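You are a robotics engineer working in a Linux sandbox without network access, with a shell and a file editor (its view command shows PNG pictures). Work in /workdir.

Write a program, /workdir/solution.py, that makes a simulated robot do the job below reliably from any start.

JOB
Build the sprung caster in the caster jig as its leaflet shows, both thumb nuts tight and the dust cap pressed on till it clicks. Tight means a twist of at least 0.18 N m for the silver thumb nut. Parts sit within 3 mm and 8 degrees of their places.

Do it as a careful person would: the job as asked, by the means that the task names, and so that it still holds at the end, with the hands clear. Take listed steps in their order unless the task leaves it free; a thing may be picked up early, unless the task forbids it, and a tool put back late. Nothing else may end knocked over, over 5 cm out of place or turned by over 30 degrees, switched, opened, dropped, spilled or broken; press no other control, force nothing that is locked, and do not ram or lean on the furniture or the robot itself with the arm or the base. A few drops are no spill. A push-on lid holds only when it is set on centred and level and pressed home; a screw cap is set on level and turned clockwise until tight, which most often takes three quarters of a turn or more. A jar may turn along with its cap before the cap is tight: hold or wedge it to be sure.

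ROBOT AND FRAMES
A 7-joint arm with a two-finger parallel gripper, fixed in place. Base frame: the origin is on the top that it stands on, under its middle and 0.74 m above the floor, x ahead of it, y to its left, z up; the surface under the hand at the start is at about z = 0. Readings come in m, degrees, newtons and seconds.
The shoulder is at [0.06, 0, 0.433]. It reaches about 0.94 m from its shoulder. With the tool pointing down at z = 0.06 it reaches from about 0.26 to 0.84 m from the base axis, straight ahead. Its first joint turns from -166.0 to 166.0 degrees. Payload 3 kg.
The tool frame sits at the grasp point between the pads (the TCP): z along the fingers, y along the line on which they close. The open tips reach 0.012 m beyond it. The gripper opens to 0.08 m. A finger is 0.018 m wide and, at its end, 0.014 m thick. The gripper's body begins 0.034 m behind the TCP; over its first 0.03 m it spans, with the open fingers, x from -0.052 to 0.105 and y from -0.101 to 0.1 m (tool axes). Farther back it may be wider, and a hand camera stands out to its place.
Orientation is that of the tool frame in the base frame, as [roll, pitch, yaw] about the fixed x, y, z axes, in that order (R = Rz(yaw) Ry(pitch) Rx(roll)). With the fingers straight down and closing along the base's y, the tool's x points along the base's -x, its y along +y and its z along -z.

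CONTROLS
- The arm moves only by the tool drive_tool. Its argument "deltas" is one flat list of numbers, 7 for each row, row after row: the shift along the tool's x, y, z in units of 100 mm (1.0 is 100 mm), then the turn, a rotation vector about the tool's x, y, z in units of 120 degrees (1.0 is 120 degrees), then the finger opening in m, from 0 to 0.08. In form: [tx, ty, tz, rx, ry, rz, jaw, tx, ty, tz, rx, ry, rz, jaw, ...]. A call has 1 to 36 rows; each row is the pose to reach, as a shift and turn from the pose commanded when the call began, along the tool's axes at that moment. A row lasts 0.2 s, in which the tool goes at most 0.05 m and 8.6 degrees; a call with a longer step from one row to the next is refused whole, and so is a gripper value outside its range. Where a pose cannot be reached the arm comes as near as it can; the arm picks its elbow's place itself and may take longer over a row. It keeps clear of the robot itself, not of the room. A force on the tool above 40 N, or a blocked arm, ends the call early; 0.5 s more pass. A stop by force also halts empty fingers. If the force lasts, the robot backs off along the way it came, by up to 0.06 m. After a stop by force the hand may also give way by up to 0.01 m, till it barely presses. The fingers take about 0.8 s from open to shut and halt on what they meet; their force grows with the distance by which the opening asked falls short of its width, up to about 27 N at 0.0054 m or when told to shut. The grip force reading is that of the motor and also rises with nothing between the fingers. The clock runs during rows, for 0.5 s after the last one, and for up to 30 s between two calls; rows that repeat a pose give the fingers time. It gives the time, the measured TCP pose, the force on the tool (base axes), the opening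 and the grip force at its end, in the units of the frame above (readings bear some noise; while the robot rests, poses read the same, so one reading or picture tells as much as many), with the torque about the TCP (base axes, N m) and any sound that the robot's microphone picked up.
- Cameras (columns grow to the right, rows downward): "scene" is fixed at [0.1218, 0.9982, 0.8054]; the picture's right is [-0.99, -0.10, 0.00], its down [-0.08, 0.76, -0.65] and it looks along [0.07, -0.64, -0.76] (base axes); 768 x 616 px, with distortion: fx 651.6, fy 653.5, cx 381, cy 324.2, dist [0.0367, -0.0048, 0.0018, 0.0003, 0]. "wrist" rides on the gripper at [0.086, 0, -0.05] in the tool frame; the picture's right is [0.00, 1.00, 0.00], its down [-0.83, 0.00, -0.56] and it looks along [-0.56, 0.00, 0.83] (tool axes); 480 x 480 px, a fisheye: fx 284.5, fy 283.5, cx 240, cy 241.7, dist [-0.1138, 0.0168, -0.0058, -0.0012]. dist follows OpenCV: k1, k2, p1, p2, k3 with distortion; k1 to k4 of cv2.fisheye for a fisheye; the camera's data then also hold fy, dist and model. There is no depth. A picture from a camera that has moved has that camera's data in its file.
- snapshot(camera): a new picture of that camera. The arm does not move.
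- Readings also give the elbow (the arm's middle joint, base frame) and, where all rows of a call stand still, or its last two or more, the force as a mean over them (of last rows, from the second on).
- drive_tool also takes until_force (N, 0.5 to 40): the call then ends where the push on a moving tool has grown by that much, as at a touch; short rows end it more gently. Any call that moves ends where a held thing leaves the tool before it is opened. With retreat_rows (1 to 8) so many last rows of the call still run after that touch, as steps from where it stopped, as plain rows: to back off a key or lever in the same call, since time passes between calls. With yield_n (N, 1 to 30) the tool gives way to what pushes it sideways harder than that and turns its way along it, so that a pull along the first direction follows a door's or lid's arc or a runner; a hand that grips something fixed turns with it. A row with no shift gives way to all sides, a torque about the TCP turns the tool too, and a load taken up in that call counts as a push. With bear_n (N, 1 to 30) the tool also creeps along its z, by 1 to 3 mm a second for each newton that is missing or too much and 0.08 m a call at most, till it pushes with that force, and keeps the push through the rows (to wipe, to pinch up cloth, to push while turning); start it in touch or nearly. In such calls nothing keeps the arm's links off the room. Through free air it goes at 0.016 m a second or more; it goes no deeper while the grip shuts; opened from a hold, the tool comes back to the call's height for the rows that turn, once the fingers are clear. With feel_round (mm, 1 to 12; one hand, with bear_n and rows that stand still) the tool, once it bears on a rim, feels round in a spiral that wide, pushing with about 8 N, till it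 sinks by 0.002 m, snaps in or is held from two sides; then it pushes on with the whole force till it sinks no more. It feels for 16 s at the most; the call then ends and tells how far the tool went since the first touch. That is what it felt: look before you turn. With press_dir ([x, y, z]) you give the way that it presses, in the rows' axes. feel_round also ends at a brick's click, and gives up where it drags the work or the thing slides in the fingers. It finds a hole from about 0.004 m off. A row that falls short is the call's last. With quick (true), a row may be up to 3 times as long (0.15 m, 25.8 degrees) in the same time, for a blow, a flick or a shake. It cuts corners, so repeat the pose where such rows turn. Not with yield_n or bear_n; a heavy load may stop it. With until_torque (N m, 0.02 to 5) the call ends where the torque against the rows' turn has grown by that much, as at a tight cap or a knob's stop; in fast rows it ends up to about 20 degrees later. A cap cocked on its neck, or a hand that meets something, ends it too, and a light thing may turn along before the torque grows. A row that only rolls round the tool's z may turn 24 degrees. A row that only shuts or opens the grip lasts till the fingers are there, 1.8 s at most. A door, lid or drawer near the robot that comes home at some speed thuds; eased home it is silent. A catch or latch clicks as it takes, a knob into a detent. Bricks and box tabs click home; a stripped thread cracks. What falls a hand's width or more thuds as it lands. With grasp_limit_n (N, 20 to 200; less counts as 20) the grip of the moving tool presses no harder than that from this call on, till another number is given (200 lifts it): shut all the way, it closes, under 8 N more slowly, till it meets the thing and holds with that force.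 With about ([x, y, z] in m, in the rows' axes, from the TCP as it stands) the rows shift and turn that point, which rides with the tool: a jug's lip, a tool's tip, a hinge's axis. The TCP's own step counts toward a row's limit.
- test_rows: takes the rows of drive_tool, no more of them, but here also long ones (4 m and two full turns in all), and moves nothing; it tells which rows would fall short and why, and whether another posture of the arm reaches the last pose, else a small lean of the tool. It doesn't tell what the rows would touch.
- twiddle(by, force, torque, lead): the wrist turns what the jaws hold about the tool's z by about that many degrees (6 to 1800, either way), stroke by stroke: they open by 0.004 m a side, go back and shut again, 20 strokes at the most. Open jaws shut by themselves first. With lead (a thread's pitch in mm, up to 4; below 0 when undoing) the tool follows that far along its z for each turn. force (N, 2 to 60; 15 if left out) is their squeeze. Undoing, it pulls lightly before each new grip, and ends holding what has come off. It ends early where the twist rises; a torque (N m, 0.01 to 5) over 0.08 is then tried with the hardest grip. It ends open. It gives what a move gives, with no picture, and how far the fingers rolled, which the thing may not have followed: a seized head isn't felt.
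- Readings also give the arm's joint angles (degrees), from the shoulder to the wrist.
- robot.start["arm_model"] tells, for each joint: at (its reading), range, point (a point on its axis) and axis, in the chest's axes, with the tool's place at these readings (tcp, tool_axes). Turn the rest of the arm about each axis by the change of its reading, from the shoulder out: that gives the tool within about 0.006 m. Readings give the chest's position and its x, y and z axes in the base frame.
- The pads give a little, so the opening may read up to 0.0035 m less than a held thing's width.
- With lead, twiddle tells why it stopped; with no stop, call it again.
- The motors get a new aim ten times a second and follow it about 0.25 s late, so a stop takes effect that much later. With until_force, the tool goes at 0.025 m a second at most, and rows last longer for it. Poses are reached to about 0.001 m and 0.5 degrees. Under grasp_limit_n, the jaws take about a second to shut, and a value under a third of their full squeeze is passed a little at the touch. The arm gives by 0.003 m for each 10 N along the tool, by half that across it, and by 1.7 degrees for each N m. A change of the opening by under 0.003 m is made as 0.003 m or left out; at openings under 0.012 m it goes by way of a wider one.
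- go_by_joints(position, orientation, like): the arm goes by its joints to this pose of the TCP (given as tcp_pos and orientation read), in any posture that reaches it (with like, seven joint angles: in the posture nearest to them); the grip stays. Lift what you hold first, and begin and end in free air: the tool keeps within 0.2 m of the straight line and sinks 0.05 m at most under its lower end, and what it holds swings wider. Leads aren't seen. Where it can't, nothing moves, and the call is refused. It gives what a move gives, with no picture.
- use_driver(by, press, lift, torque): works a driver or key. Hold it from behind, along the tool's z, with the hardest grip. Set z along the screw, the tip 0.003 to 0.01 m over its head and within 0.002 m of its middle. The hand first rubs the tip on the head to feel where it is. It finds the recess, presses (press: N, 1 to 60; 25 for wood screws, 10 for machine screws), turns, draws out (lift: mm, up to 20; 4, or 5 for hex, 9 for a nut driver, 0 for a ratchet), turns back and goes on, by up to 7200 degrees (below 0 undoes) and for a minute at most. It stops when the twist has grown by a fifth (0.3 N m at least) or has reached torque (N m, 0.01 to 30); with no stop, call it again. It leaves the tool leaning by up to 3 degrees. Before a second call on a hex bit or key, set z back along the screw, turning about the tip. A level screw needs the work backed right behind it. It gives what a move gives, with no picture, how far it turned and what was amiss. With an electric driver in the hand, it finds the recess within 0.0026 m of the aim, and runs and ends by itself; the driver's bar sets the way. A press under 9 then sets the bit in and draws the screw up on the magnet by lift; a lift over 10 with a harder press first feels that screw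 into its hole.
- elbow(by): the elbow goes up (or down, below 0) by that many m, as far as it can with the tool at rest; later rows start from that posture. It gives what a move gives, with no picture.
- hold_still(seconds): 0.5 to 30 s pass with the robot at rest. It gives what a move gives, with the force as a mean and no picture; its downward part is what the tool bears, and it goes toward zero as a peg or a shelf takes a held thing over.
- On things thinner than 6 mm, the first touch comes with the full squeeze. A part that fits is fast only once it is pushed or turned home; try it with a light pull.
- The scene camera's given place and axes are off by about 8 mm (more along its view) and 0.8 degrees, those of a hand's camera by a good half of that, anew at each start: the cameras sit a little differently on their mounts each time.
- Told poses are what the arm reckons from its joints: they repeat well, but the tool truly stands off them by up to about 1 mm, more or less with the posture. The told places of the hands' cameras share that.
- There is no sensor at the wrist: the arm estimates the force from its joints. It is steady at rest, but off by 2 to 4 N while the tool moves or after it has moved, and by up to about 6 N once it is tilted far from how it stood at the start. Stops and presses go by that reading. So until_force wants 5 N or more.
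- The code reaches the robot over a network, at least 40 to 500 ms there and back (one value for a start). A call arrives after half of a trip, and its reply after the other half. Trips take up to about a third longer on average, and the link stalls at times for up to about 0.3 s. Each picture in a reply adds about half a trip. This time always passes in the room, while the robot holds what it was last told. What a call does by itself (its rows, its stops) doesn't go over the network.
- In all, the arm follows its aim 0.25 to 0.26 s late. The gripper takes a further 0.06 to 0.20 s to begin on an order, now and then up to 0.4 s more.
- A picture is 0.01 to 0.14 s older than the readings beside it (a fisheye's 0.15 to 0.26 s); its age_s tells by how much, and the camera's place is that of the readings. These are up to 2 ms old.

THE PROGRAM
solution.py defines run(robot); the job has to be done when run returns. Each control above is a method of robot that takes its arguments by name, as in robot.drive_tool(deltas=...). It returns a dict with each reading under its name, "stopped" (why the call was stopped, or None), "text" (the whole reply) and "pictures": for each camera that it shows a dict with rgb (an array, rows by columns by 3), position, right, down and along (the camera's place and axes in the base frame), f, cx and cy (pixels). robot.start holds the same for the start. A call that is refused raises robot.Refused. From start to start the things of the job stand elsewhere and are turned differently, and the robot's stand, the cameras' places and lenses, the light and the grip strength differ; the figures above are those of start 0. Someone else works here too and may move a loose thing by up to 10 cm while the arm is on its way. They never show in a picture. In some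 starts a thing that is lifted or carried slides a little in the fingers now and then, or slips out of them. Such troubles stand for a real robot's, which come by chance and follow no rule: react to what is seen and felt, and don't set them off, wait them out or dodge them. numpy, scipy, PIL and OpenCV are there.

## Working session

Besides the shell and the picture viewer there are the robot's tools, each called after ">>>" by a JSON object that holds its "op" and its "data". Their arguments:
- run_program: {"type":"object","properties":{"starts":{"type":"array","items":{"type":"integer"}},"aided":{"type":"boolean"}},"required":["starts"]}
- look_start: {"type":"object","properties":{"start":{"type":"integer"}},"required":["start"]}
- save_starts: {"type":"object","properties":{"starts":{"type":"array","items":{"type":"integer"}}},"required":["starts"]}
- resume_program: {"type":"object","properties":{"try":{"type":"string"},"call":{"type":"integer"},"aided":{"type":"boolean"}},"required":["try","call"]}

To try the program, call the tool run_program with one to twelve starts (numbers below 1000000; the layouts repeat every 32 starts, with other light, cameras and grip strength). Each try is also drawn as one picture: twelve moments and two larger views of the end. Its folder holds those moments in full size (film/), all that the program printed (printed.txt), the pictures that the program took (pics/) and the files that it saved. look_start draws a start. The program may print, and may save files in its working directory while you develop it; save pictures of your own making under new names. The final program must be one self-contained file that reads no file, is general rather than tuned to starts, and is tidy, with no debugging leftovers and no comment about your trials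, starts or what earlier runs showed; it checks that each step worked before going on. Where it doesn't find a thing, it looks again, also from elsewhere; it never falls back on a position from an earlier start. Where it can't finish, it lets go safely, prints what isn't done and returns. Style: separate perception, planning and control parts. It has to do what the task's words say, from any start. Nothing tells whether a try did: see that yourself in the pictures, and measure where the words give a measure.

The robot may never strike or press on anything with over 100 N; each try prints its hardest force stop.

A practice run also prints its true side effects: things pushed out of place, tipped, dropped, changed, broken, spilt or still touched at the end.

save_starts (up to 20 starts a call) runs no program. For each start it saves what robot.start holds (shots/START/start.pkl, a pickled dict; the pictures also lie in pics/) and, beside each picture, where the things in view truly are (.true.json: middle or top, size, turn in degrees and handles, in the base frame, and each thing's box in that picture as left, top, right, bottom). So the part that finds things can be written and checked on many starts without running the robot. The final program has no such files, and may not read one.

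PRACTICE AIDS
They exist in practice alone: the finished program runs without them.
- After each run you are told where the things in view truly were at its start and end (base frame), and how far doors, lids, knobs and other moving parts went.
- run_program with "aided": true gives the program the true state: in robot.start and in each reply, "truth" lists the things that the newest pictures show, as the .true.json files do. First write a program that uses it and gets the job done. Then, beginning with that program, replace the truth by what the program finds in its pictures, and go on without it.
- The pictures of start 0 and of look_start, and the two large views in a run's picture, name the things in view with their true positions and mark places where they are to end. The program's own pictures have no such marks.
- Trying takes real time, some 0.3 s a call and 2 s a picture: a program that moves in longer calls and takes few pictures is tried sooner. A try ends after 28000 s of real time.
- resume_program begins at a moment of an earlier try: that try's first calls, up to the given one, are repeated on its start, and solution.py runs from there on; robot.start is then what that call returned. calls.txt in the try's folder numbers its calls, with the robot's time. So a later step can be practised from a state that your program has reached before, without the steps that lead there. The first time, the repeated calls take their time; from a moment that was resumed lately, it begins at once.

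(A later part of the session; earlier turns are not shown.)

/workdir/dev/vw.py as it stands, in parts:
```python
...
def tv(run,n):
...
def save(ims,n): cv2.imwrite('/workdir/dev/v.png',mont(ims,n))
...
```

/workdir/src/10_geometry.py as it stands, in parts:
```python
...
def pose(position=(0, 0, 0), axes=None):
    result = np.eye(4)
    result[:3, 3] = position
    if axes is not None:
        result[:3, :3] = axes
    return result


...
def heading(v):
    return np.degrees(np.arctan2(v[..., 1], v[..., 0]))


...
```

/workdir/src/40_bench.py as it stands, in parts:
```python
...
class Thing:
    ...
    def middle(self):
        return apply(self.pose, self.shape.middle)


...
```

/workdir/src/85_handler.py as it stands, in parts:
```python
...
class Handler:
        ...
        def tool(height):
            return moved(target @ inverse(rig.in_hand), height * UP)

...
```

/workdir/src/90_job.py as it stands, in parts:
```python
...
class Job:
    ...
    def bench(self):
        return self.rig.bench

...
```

```bash
cd /workdir/dev; W=190 ./lg 041_start197 '===== plain' 40 | grep -v -e track_board; for r in 214 218 220; do echo == $r; W=150 ./lg 041_start$r '===== axle' 200 | grep -e twiddle -e _tighten -e snap -e 'gap_in' -e torque; done
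```

```text
[483 t758] ===== plain leg real 991 cpu 111 peak 608MB
[486 t762] track plain leg v486 True d[0.1 -0.1 -0.2] r[-0. -0.1 0.1] s0.80 
[486 t762] inspect plain leg v486 d[-0.3 -0.7 -0.2] r[-0. -0.1 0.1] at [710.6 -471.6 20.7] steady True s0.79 
[489 t766] track plain leg v486,489 True d[-0.5 0.4 -0.5] r[0. 0.3 -0.2] s0.85 
[492 t771] track plain leg v486,489,492 True d[-0.2 0.1 0.1] r[-0.1 0. -0.1] s0.82 
[496 t778] grasp !! the fingers closed to 0.0 mm instead of 48.5
[502 t786] inspect plain leg None d[-0.5 0.1 0.] r[-0. -0. -0.] at [709.4 -470.9 20.4] steady False sNone (11s)
[525 t822] sightings nut [(0.52, [596.0, -95.0, 8.0]), (0.52, [663.0, -220.0, 8.0])] 
[525 t822] take_stock v505,508,512,515,519,522,525 leaflet [809.4 79.5 131.6]; wide board [369.8 20.5 11.5]; narrow board [747.8 -412.8 11.5]; nut [595.8 -94.6 7.8]; nut [662.8 -220.4 7.8] (
[529 t836] track plain leg v529 False d[0. 0. 0.] r[0. 0. 0.] s0.04 
[532 t842] inspect plain leg None d[-1.2 -0.8 0.] r[0. 0. 0.2] at [710. -471.4 20.9] steady True sNone (19s)
[544 t856] sightings plain leg [(0.74, [790.0, -510.0, 12.0])] 
[550 t863] inspect plain leg v547,550 d[-0.6 -1.5 -1.4] r[-0.5 -0.4 0.5] at [789.3 -511.7 10.7] tilt 11 steady False s0.79 (11s)
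[550 t863] search plain leg (28s)
[556 t870] inspect plain leg v553,556 d[-0.3 0.2 0.4] r[-0.3 0.2 -0.1] at [789.1 -511.5 11.1] tilt 11 steady False s0.78 (10s)
[556 t870] _make_way !! the hand can't get at the plain leg
[562 t879] sightings plain leg [(0.45, [793.0, -515.0, 6.0])] 
[592 t920] sightings plain leg [(0.67, [791.0, -511.0, 10.0])] 
[620 t974] sightings plain leg [(0.64, [789.0, -510.0, 12.0])] 
[620 t974] search plain leg (123s)
[626 t988] inspect plain leg v623,626 d[-4.6 4.2 5.9] r[0.2 1.9 -2.1] at [788.6 -511. 12.] tilt 11 steady False s0.73 (14s)
[626 t988] _make_way !! the hand can't get at the plain leg
[632 t994] inspect plain leg v629,632 d[0.8 -0.5 -1.3] r[-0.1 -0.2 0.2] at [789.4 -511.5 10.7] tilt 10 steady False s0.73 (9s)
[632 t994] _make_way !! the hand can't get at the plain leg
[638 t1001] inspect plain leg v635,638 d[-0.3 -0. 0.4] r[0.4 0.2 -0.1] at [789.2 -511.6 11.1] tilt 11 steady False s0.75 (9s)
[638 t1001] _make_way !! the hand can't get at the plain leg
[644 t1007] inspect plain leg v641,644 d[-0.1 -0.1 0.1] r[-0.6 -0. 0.2] at [789. -511.6 11.2] tilt 11 steady False s0.77 (8s)
[644 t1007] _make_way !! the hand can't get at the plain leg
[650 t1014] inspect plain leg v647,650 d[0.4 -0.2 -0.8] r[0.1 -0.3 0.1] at [789.5 -511.8 10.4] tilt 10 steady False s0.78 (8s)
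[650 t1014] _make_way !! the hand can't get at the plain leg
[656 t1020] inspect plain leg v653,656 d[-0.4 0.3 0.9] r[0.7 0.2 -0.5] at [789. -511.5 11.3] tilt 11 steady False s0.75 
[656 t1020] _make_way !! the hand can't get at the plain leg
[662 t1026] inspect plain leg v659,662 d[0.1 -0. -0.1] r[-0.8 0.1 0.4] at [789.1 -511.5 11.2] tilt 11 steady False s0.8 
[662 t1026] _make_way !! the hand can't get at the plain leg
[668 t1032] inspect plain leg v665,668 d[0.3 0. -0.5] r[0.3 -0.1 0.1] at [789.4 -511.5 10.7] tilt 11 steady False s0.78 (8s)
[668 t1032] _make_way !! the hand can't get at the plain leg
[674 t1039] inspect plain leg v671,674 d[0. -0.1 0.] r[0.2 -0.2 -0.2] at [789.4 -511.7 10.8] tilt 11 steady False s0.75 
== 214
[365 t684] act twiddle 720.0 None z102.8 j7 -19 (243s)
[366 t734] act twiddle 720.0 None z101.7 j7 -15 (221s)
[367 t793] act twiddle 701.0 the twist at the wrist rose to the torque asked for z100.2 j7 -15 (193s)
[371 t802] _tighten 0.070 now 0.088 (50s)
[372 t815] act twiddle 2.0 the twist at the wrist rose to the torque asked for z100.2 j7 12 (45s)
[376 t824] _tighten 0.268 now 0.038 (43s)
[380 t829] gap_in_seat axle nut v380 gap -0.1 d[-0.1 -0.1 -0.1] r[-0. 0.1 0.1] s0.56 
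[403 t914] act twiddle 720.0 None z101.1 j7 -11 (247s)
[404 t965] act twiddle 720.0 None z99.7 j7 -11 (227s)
[405 t1016] act twiddle 720.0 None z98.1 j7 -11 (231s)
[406 t1029] act twiddle 11.0 the twist at the wrist rose to the torque asked for z98.0 j7 7 (36s)
[410 t1039] _tighten 0.010 now 0.036 (35s)
[411 t1051] act twiddle 2.0 the twist at the wrist rose to the torque asked for z98.1 j7 36 (27s)
[415 t1060] _tighten 0.170 now 0.034 (23s)
[416 t1071] act twiddle 2.0 the twist at the wrist rose to the torque asked for z98.0 j7 61 (27s)
[420 t1081] _tighten 0.080 now -0.073 (30s)
[424 t1085] gap_in_seat pivot nut v424 gap 0.4 d[-0.4 -0.1 0.4] r[0. -0. 0.] s0.76 
[433 t1111] act twiddle 2.0 the twist at the wrist rose to the torque asked for z96.7 j7 -12 (46s)
[437 t1120] _tighten 0.019 now -0.090 (29s)
[438 t1132] act twiddle 2.0 the twist at the wrist rose to the torque asked for z96.7 j7 14 (35s)
[442 t1141] _tighten 0.351 now 0.031 (34s)
[446 t1146] gap_in_seat pivot nut v446 gap -0.1 d[-0.2 -0.2 -0.1] r[-0. 0. -0.] s0.53 
[476 t1205] gap_in_seat barrel v476 gap 0.1 d[0.1 0.3 0.] r[0.3 0. -0.] s0.54 
[518 t1291] drive force@9 F[1. 0.2 -1.] w31.0 {'until_force': 14} snap  (14s)
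[524 t1298] gap_in_seat dust cap v524 gap 0.1 d[0.1 0.2 0.] r[0.1 -0.1 0.] s0.54 
== 218
[388 t673] act twiddle 720.0 None z101.9 j7 -34 (227s)
[389 t725] act twiddle 720.0 None z99.7 j7 -31 (230s)
[390 t782] act twiddle 711.0 the twist at the wrist rose to the torque asked for z98.4 j7 -31 (187s)
[394 t792] _tighten 0.020 now -0.028 (41s)
[395 t804] act twiddle 2.0 the twist at the wrist rose to the torque asked for z98.5 j7 -3 (45s)
[399 t813] _tighten 0.259 now -0.130 (33s)
[403 t817] gap_in_seat axle nut v403 gap -0.0 d[-0.1 0.1 -0.] r[-0. 0. 0.] s0.59 
[452 t953] act twiddle 720.0 None z100.5 j7 -31 (194s)
[453 t1004] act twiddle 720.0 None z99.8 j7 -32 (240s)
[457 t1012] _tighten 0.010 now 0.020 (44s)
[458 t1062] act twiddle 720.0 None z99.4 j7 -9 (254s)
[462 t1072] _tighten 0.150 now -0.070 (42s)
[463 t1084] act twiddle 2.0 the twist at the wrist rose to the torque asked for z99.4 j7 28 (34s)
[467 t1094] _tighten 0.180 now -0.099 (33s)
[468 t1106] act twiddle 2.0 the twist at the wrist rose to the torque asked for z99.3 j7 55 (36s)
[472 t1115] _tighten 0.051 now -0.102 (43s)
[473 t1127] act twiddle 2.0 the twist at the wrist rose to the torque asked for z99.2 j7 80 (42s)
[477 t1136] _tighten 0.170 now -0.013 (29s)
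[481 t1140] gap_in_seat pivot nut v481 gap -0.1 d[-0.1 0.3 -0.1] r[0. -0.1 -0.] s0.76 
[491 t1168] act twiddle 17.0 the twist at the wrist rose to the torque asked for z96.1 j7 5 (54s)
[495 t1177] _tighten 0.200 now -0.001 (36s)
[499 t1181] gap_in_seat pivot nut v499 gap -0.7 d[0. 0.1 -0.7] r[0.1 0.1 0.] s0.50 
[529 t1236] gap_in_seat barrel v529 gap 0.1 d[0.1 -0. -0.] r[0. 0.1 -0.1] s0.73 
[571 t1321] drive stopped in row 11: the force on the tool changed by as much as was ask F[2.3 -0.8 -1.5] w30.8 {'until_force': 14} snap  (23s)
[577 t1328] gap_in_seat dust cap v577 gap 0.7 d[0.5 -0.5 -0.1] r[0.1 -0. 0.] s0.88 
== 220
[336 t638] act twiddle 720.0 None z101.1 j7 -15 (229s)
[337 t690] act twiddle 720.0 None z98.9 j7 -16 (255s)
[338 t743] act twiddle 720.0 None z96.0 j7 -17 (176s)
[339 t756] act twiddle 2.0 the twist at the wrist rose to the torque asked for z95.9 j7 -6 (44s)
[342 t761] drive stopped in row 5: the torque grew by the amount asked; the commanded p F[-0.5 -0.6 -0.6] w24.9 {'until_torque': 0.45}  (12s)
[343 t763] _tighten 0.019 now -0.108 (22s)
[344 t776] act twiddle 23.0 the twist at the wrist rose to the torque asked for z96.2 j7 21 (54s)
[347 t781] drive stopped in row 3: the torque grew by the amount asked; the commanded p F[-0.6 -1.3 -0.6] w24.9 {'until_torque': 0.45}  (10s)
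[348 t783] _tighten 0.021 now -0.085 (22s)
[349 t797] act twiddle 23.0 the twist at the wrist rose to the torque asked for z96.4 j7 44 (49s)
[353 t807] _tighten 0.241 now 0.132 (38s)
[357 t812] gap_in_seat axle nut v357 gap -0.1 d[-0.2 0. -0.1] r[0. 0. -0.1] s0.76 
[380 t903] act twiddle 720.0 None z101.8 j7 -16 (221s)
[381 t955] act twiddle 720.0 None z99.5 j7 -16 (205s)
[382 t1007] act twiddle 720.0 None z97.2 j7 -17 (223s)
[383 t1020] act twiddle 2.0 the twist at the wrist rose to the torque asked for z97.0 j7 -2 (45s)
[387 t1030] _tighten 0.020 now 0.095 (33s)
[388 t1042] act twiddle 2.0 the twist at the wrist rose to the torque asked for z96.9 j7 29 (36s)
[392 t1052] _tighten 0.210 now 0.009 (26s)
[396 t1057] gap_in_seat pivot nut v396 gap -0.2 d[-0.2 -0.1 -0.2] r[0. 0. -0.2] s0.51 
[425 t1104] gap_in_seat barrel v425 gap 0.1 d[0.1 0.1 0.] r[0.1 -0. -0.] s0.55 
[449 t1150] drive stopped in row 10: the force on the tool changed by as much as was ask F[1.7 -1.2 -1.8] w30.8 {'until_force': 14} snap  (14s)
[455 t1157] gap_in_seat dust cap v455 gap 0.2 d[0.2 -0.1 0.] r[-0.1 -0.1 0.] s0.58 
```

```bash
cd /workdir/dev; python - <<'E'
from vw import *
run='041_start213'
ims=[]
for n in (285,288,291,294,297,299,304,311):
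    try: v=tv(run,n)
    except Exception as e: print(n,e); continue
    im=(255*(v.rgb[:,:,::-1]/255.)**.7).astype(np.uint8).copy(); cv2.putText(im,str(n),(4,14),0,.5,(0,255,255),1); ims.append(im)
save(ims,4)
print(v.bench.jig[:3,3],heading(v.bench.jig[:3,0]))
E
sed -n '283,306p' /workdir/runs/041_start213/calls.txt | cut -c1-200
```

```text
[0.4023 0.0114 0.0003] -135.34137673494334
283 457.4 s drive_tool
284 458.7 s drive_tool
285 458.9 s snapshot
286 460.0 s test_rows
287 462.1 s drive_tool
288 462.3 s snapshot
289 462.6 s test_rows
290 464.5 s drive_tool
291 464.8 s snapshot
292 466.4 s test_rows
293 468.1 s drive_tool
294 468.3 s snapshot
295 469.9 s drive_tool
296 472.4 s drive_tool
297 472.6 s snapshot
298 474.5 s drive_tool
299 474.6 s snapshot
300 476.1 s drive_tool
301 477.4 s drive_tool
302 477.6 s test_rows
303 481.8 s drive_tool
304 482.0 s snapshot
305 483.8 s drive_tool
306 485.2 s drive_tool
```

View /workdir/dev/v.png

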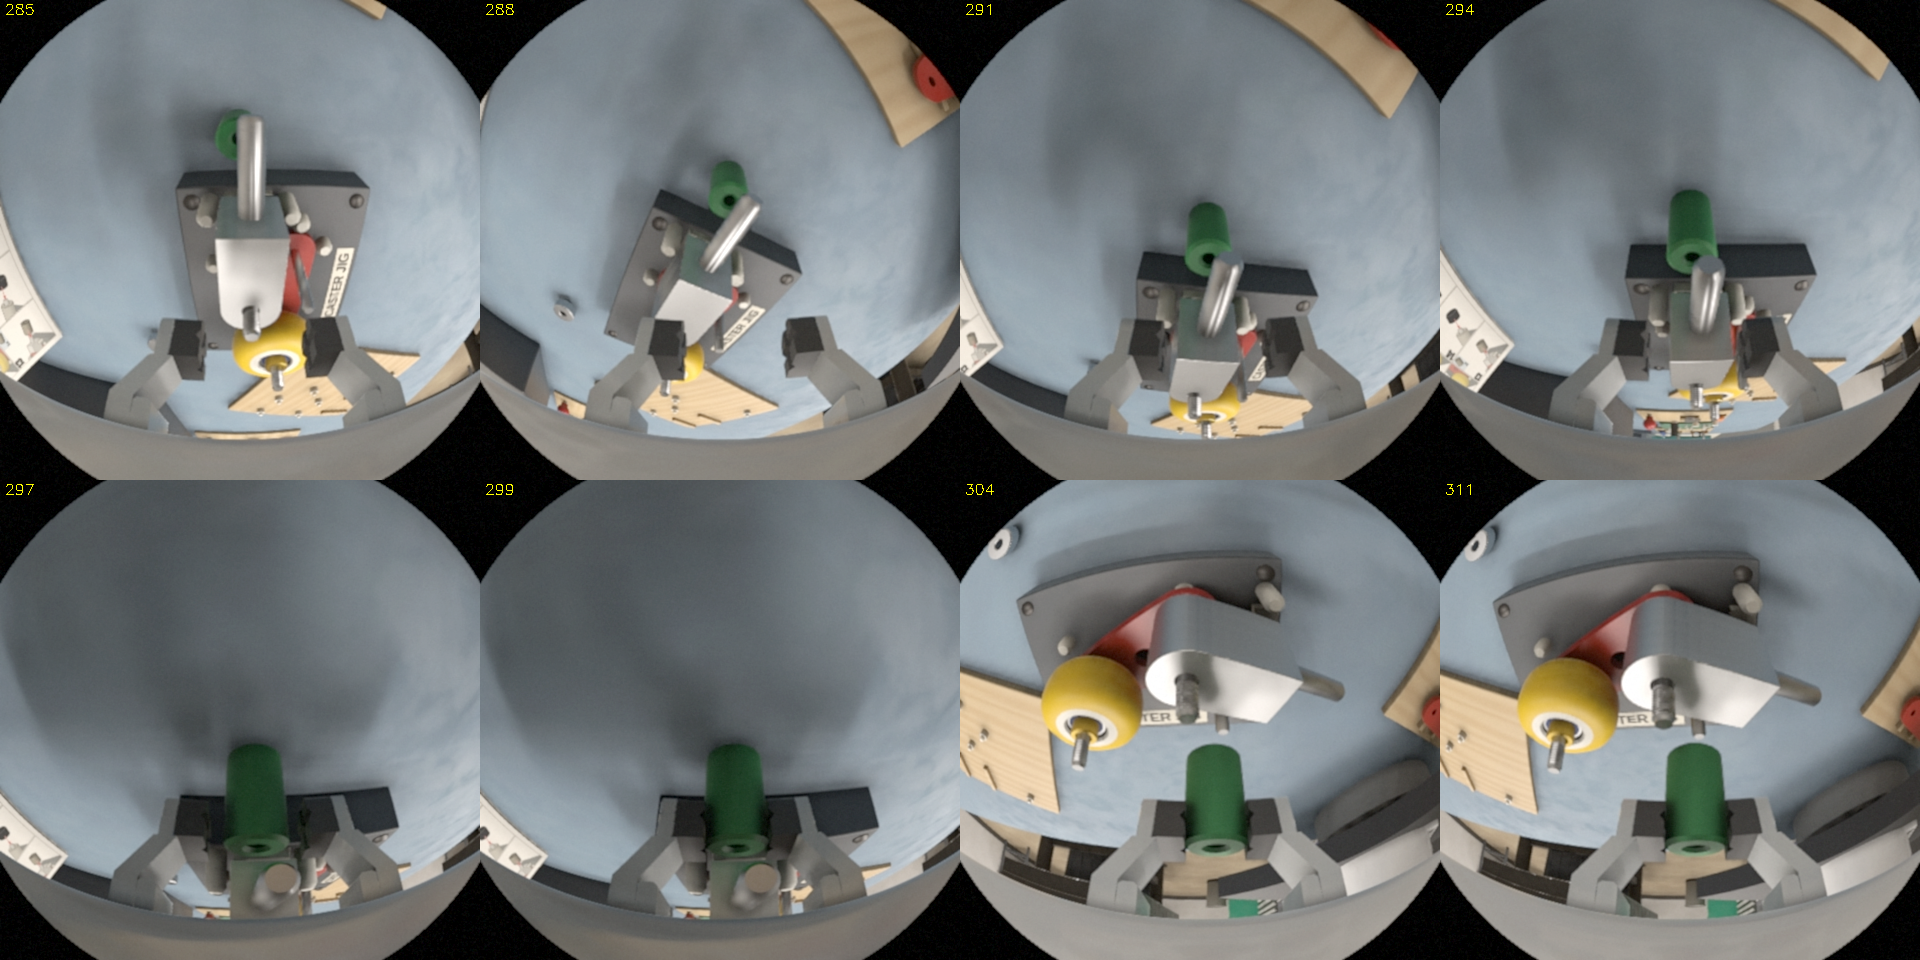

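```bash
cd /workdir/dev; python - <<'E'
from vw import *
run='041_start197'
ims=[]
for n in (486,489,492,499,502,547,550,553):
    try: v=tv(run,n)
    except Exception as e: print(n,e); continue
    im=(255*(v.rgb[:,:,::-1]/255.)**.7).astype(np.uint8).copy(); cv2.putText(im,str(n),(4,14),0,.5,(0,255,255),1); ims.append(im)
    for t in v.bench.things:
        if t.kind in('plain leg','narrow board'): print(n,t.kind,t.middle.round(4),heading(t.pose[:3,0]).round(1),t.pose[2,:3].round(2))
    print('  tool',v.tool[:3,3].round(4),v.tool[:3,2].round(2),v.tool[:3,1].round(2))
save(ims,4)
print(v.bench.jig[:3,3],heading(v.bench.jig[:3,0]))
E
sed -n '486,500p' /workdir/runs/041_start197/calls.txt | cut -c1-200; ls /workdir/runs/041_start197 | grep -v pkl
```

```text
486 narrow board [ 0.7472 -0.4129  0.0115] -31.7 [0. 0. 1.]
486 plain leg [ 0.7108 -0.4709  0.0209] -31.7 [0. 0. 1.]
  tool [ 0.7208 -0.4159  0.1401] [ 0. -0. -1.] [-0.98  0.2  -0.  ]
489 narrow board [ 0.7468 -0.4135  0.0115] -31.7 [0. 0. 1.]
489 plain leg [ 0.7106 -0.4716  0.0207] -31.6 [0. 0. 1.]
  tool [ 0.7075 -0.4737  0.0829] [ 0.17 -0.08 -0.98] [0.44 0.9  0.01]
492 narrow board [ 0.7468 -0.4135  0.0115] -31.7 [0. 0. 1.]
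492 plain leg [ 0.7101 -0.4711  0.0202] -31.8 [-0. -0.  1.]
  tool [ 0.7075 -0.4739  0.0329] [ 0.16 -0.08 -0.98] [ 0.45  0.89 -0.  ]
499 narrow board [ 0.7468 -0.4135  0.0115] -31.7 [0. 0. 1.]
499 plain leg [ 0.7099 -0.471   0.0204] -31.9 [-0. -0.  1.]
  tool [ 0.734  -0.4208  0.1399] [ 0.  0. -1.] [-0.9   0.44  0.  ]
502 narrow board [ 0.7464 -0.4134  0.0115] -31.8 [0. 0. 1.]
502 plain leg [ 0.7094 -0.4709  0.0204] -32.0 [-0. -0.  1.]
  tool [ 0.7177 -0.474   0.1193] [ 0.25 -0.07 -0.97] [0.28 0.96 0.  ]
547 narrow board [ 0.7464 -0.4134  0.0115] -31.8 [0. 0. 1.]
  tool [ 0.7654 -0.484   0.1728] [ 0.34 -0.37 -0.87] [0.74 0.68 0.  ]
550 narrow board [ 0.7464 -0.4134  0.0115] -31.8 [0. 0. 1.]
  tool [ 0.7811 -0.5054  0.1675] [ 0.44 -0.23 -0.87] [ 0.46  0.89 -0.  ]
553 narrow board [ 0.7464 -0.4134  0.0115] -31.8 [0. 0. 1.]
553 plain leg [ 0.7893 -0.5117  0.0107] -5.6 [-0.17  0.08  0.98]
  tool [ 0.7578 -0.4961  0.1713] [ 0.44 -0.23 -0.87] [ 0.46  0.89 -0.  ]
[ 0.5536 -0.1619 -0.0004] -44.42939811146608
486 762.5 s test_rows
487 766.5 s drive_tool
488 766.7 s snapshot
489 768.3 s drive_tool
490 770.8 s drive_tool
491 770.9 s snapshot
492 773.4 s drive_tool
493 775.2 s drive_tool
494 776.5 s drive_tool
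495 777.7 s drive_tool
496 778.1 s test_rows
497 781.8 s drive_tool
498 781.9 s snapshot
499 782.7 s test_rows
500 786.1 s drive_tool
calls.txt
film
film.png
log.txt
pics
printed.txt
solution.py
```

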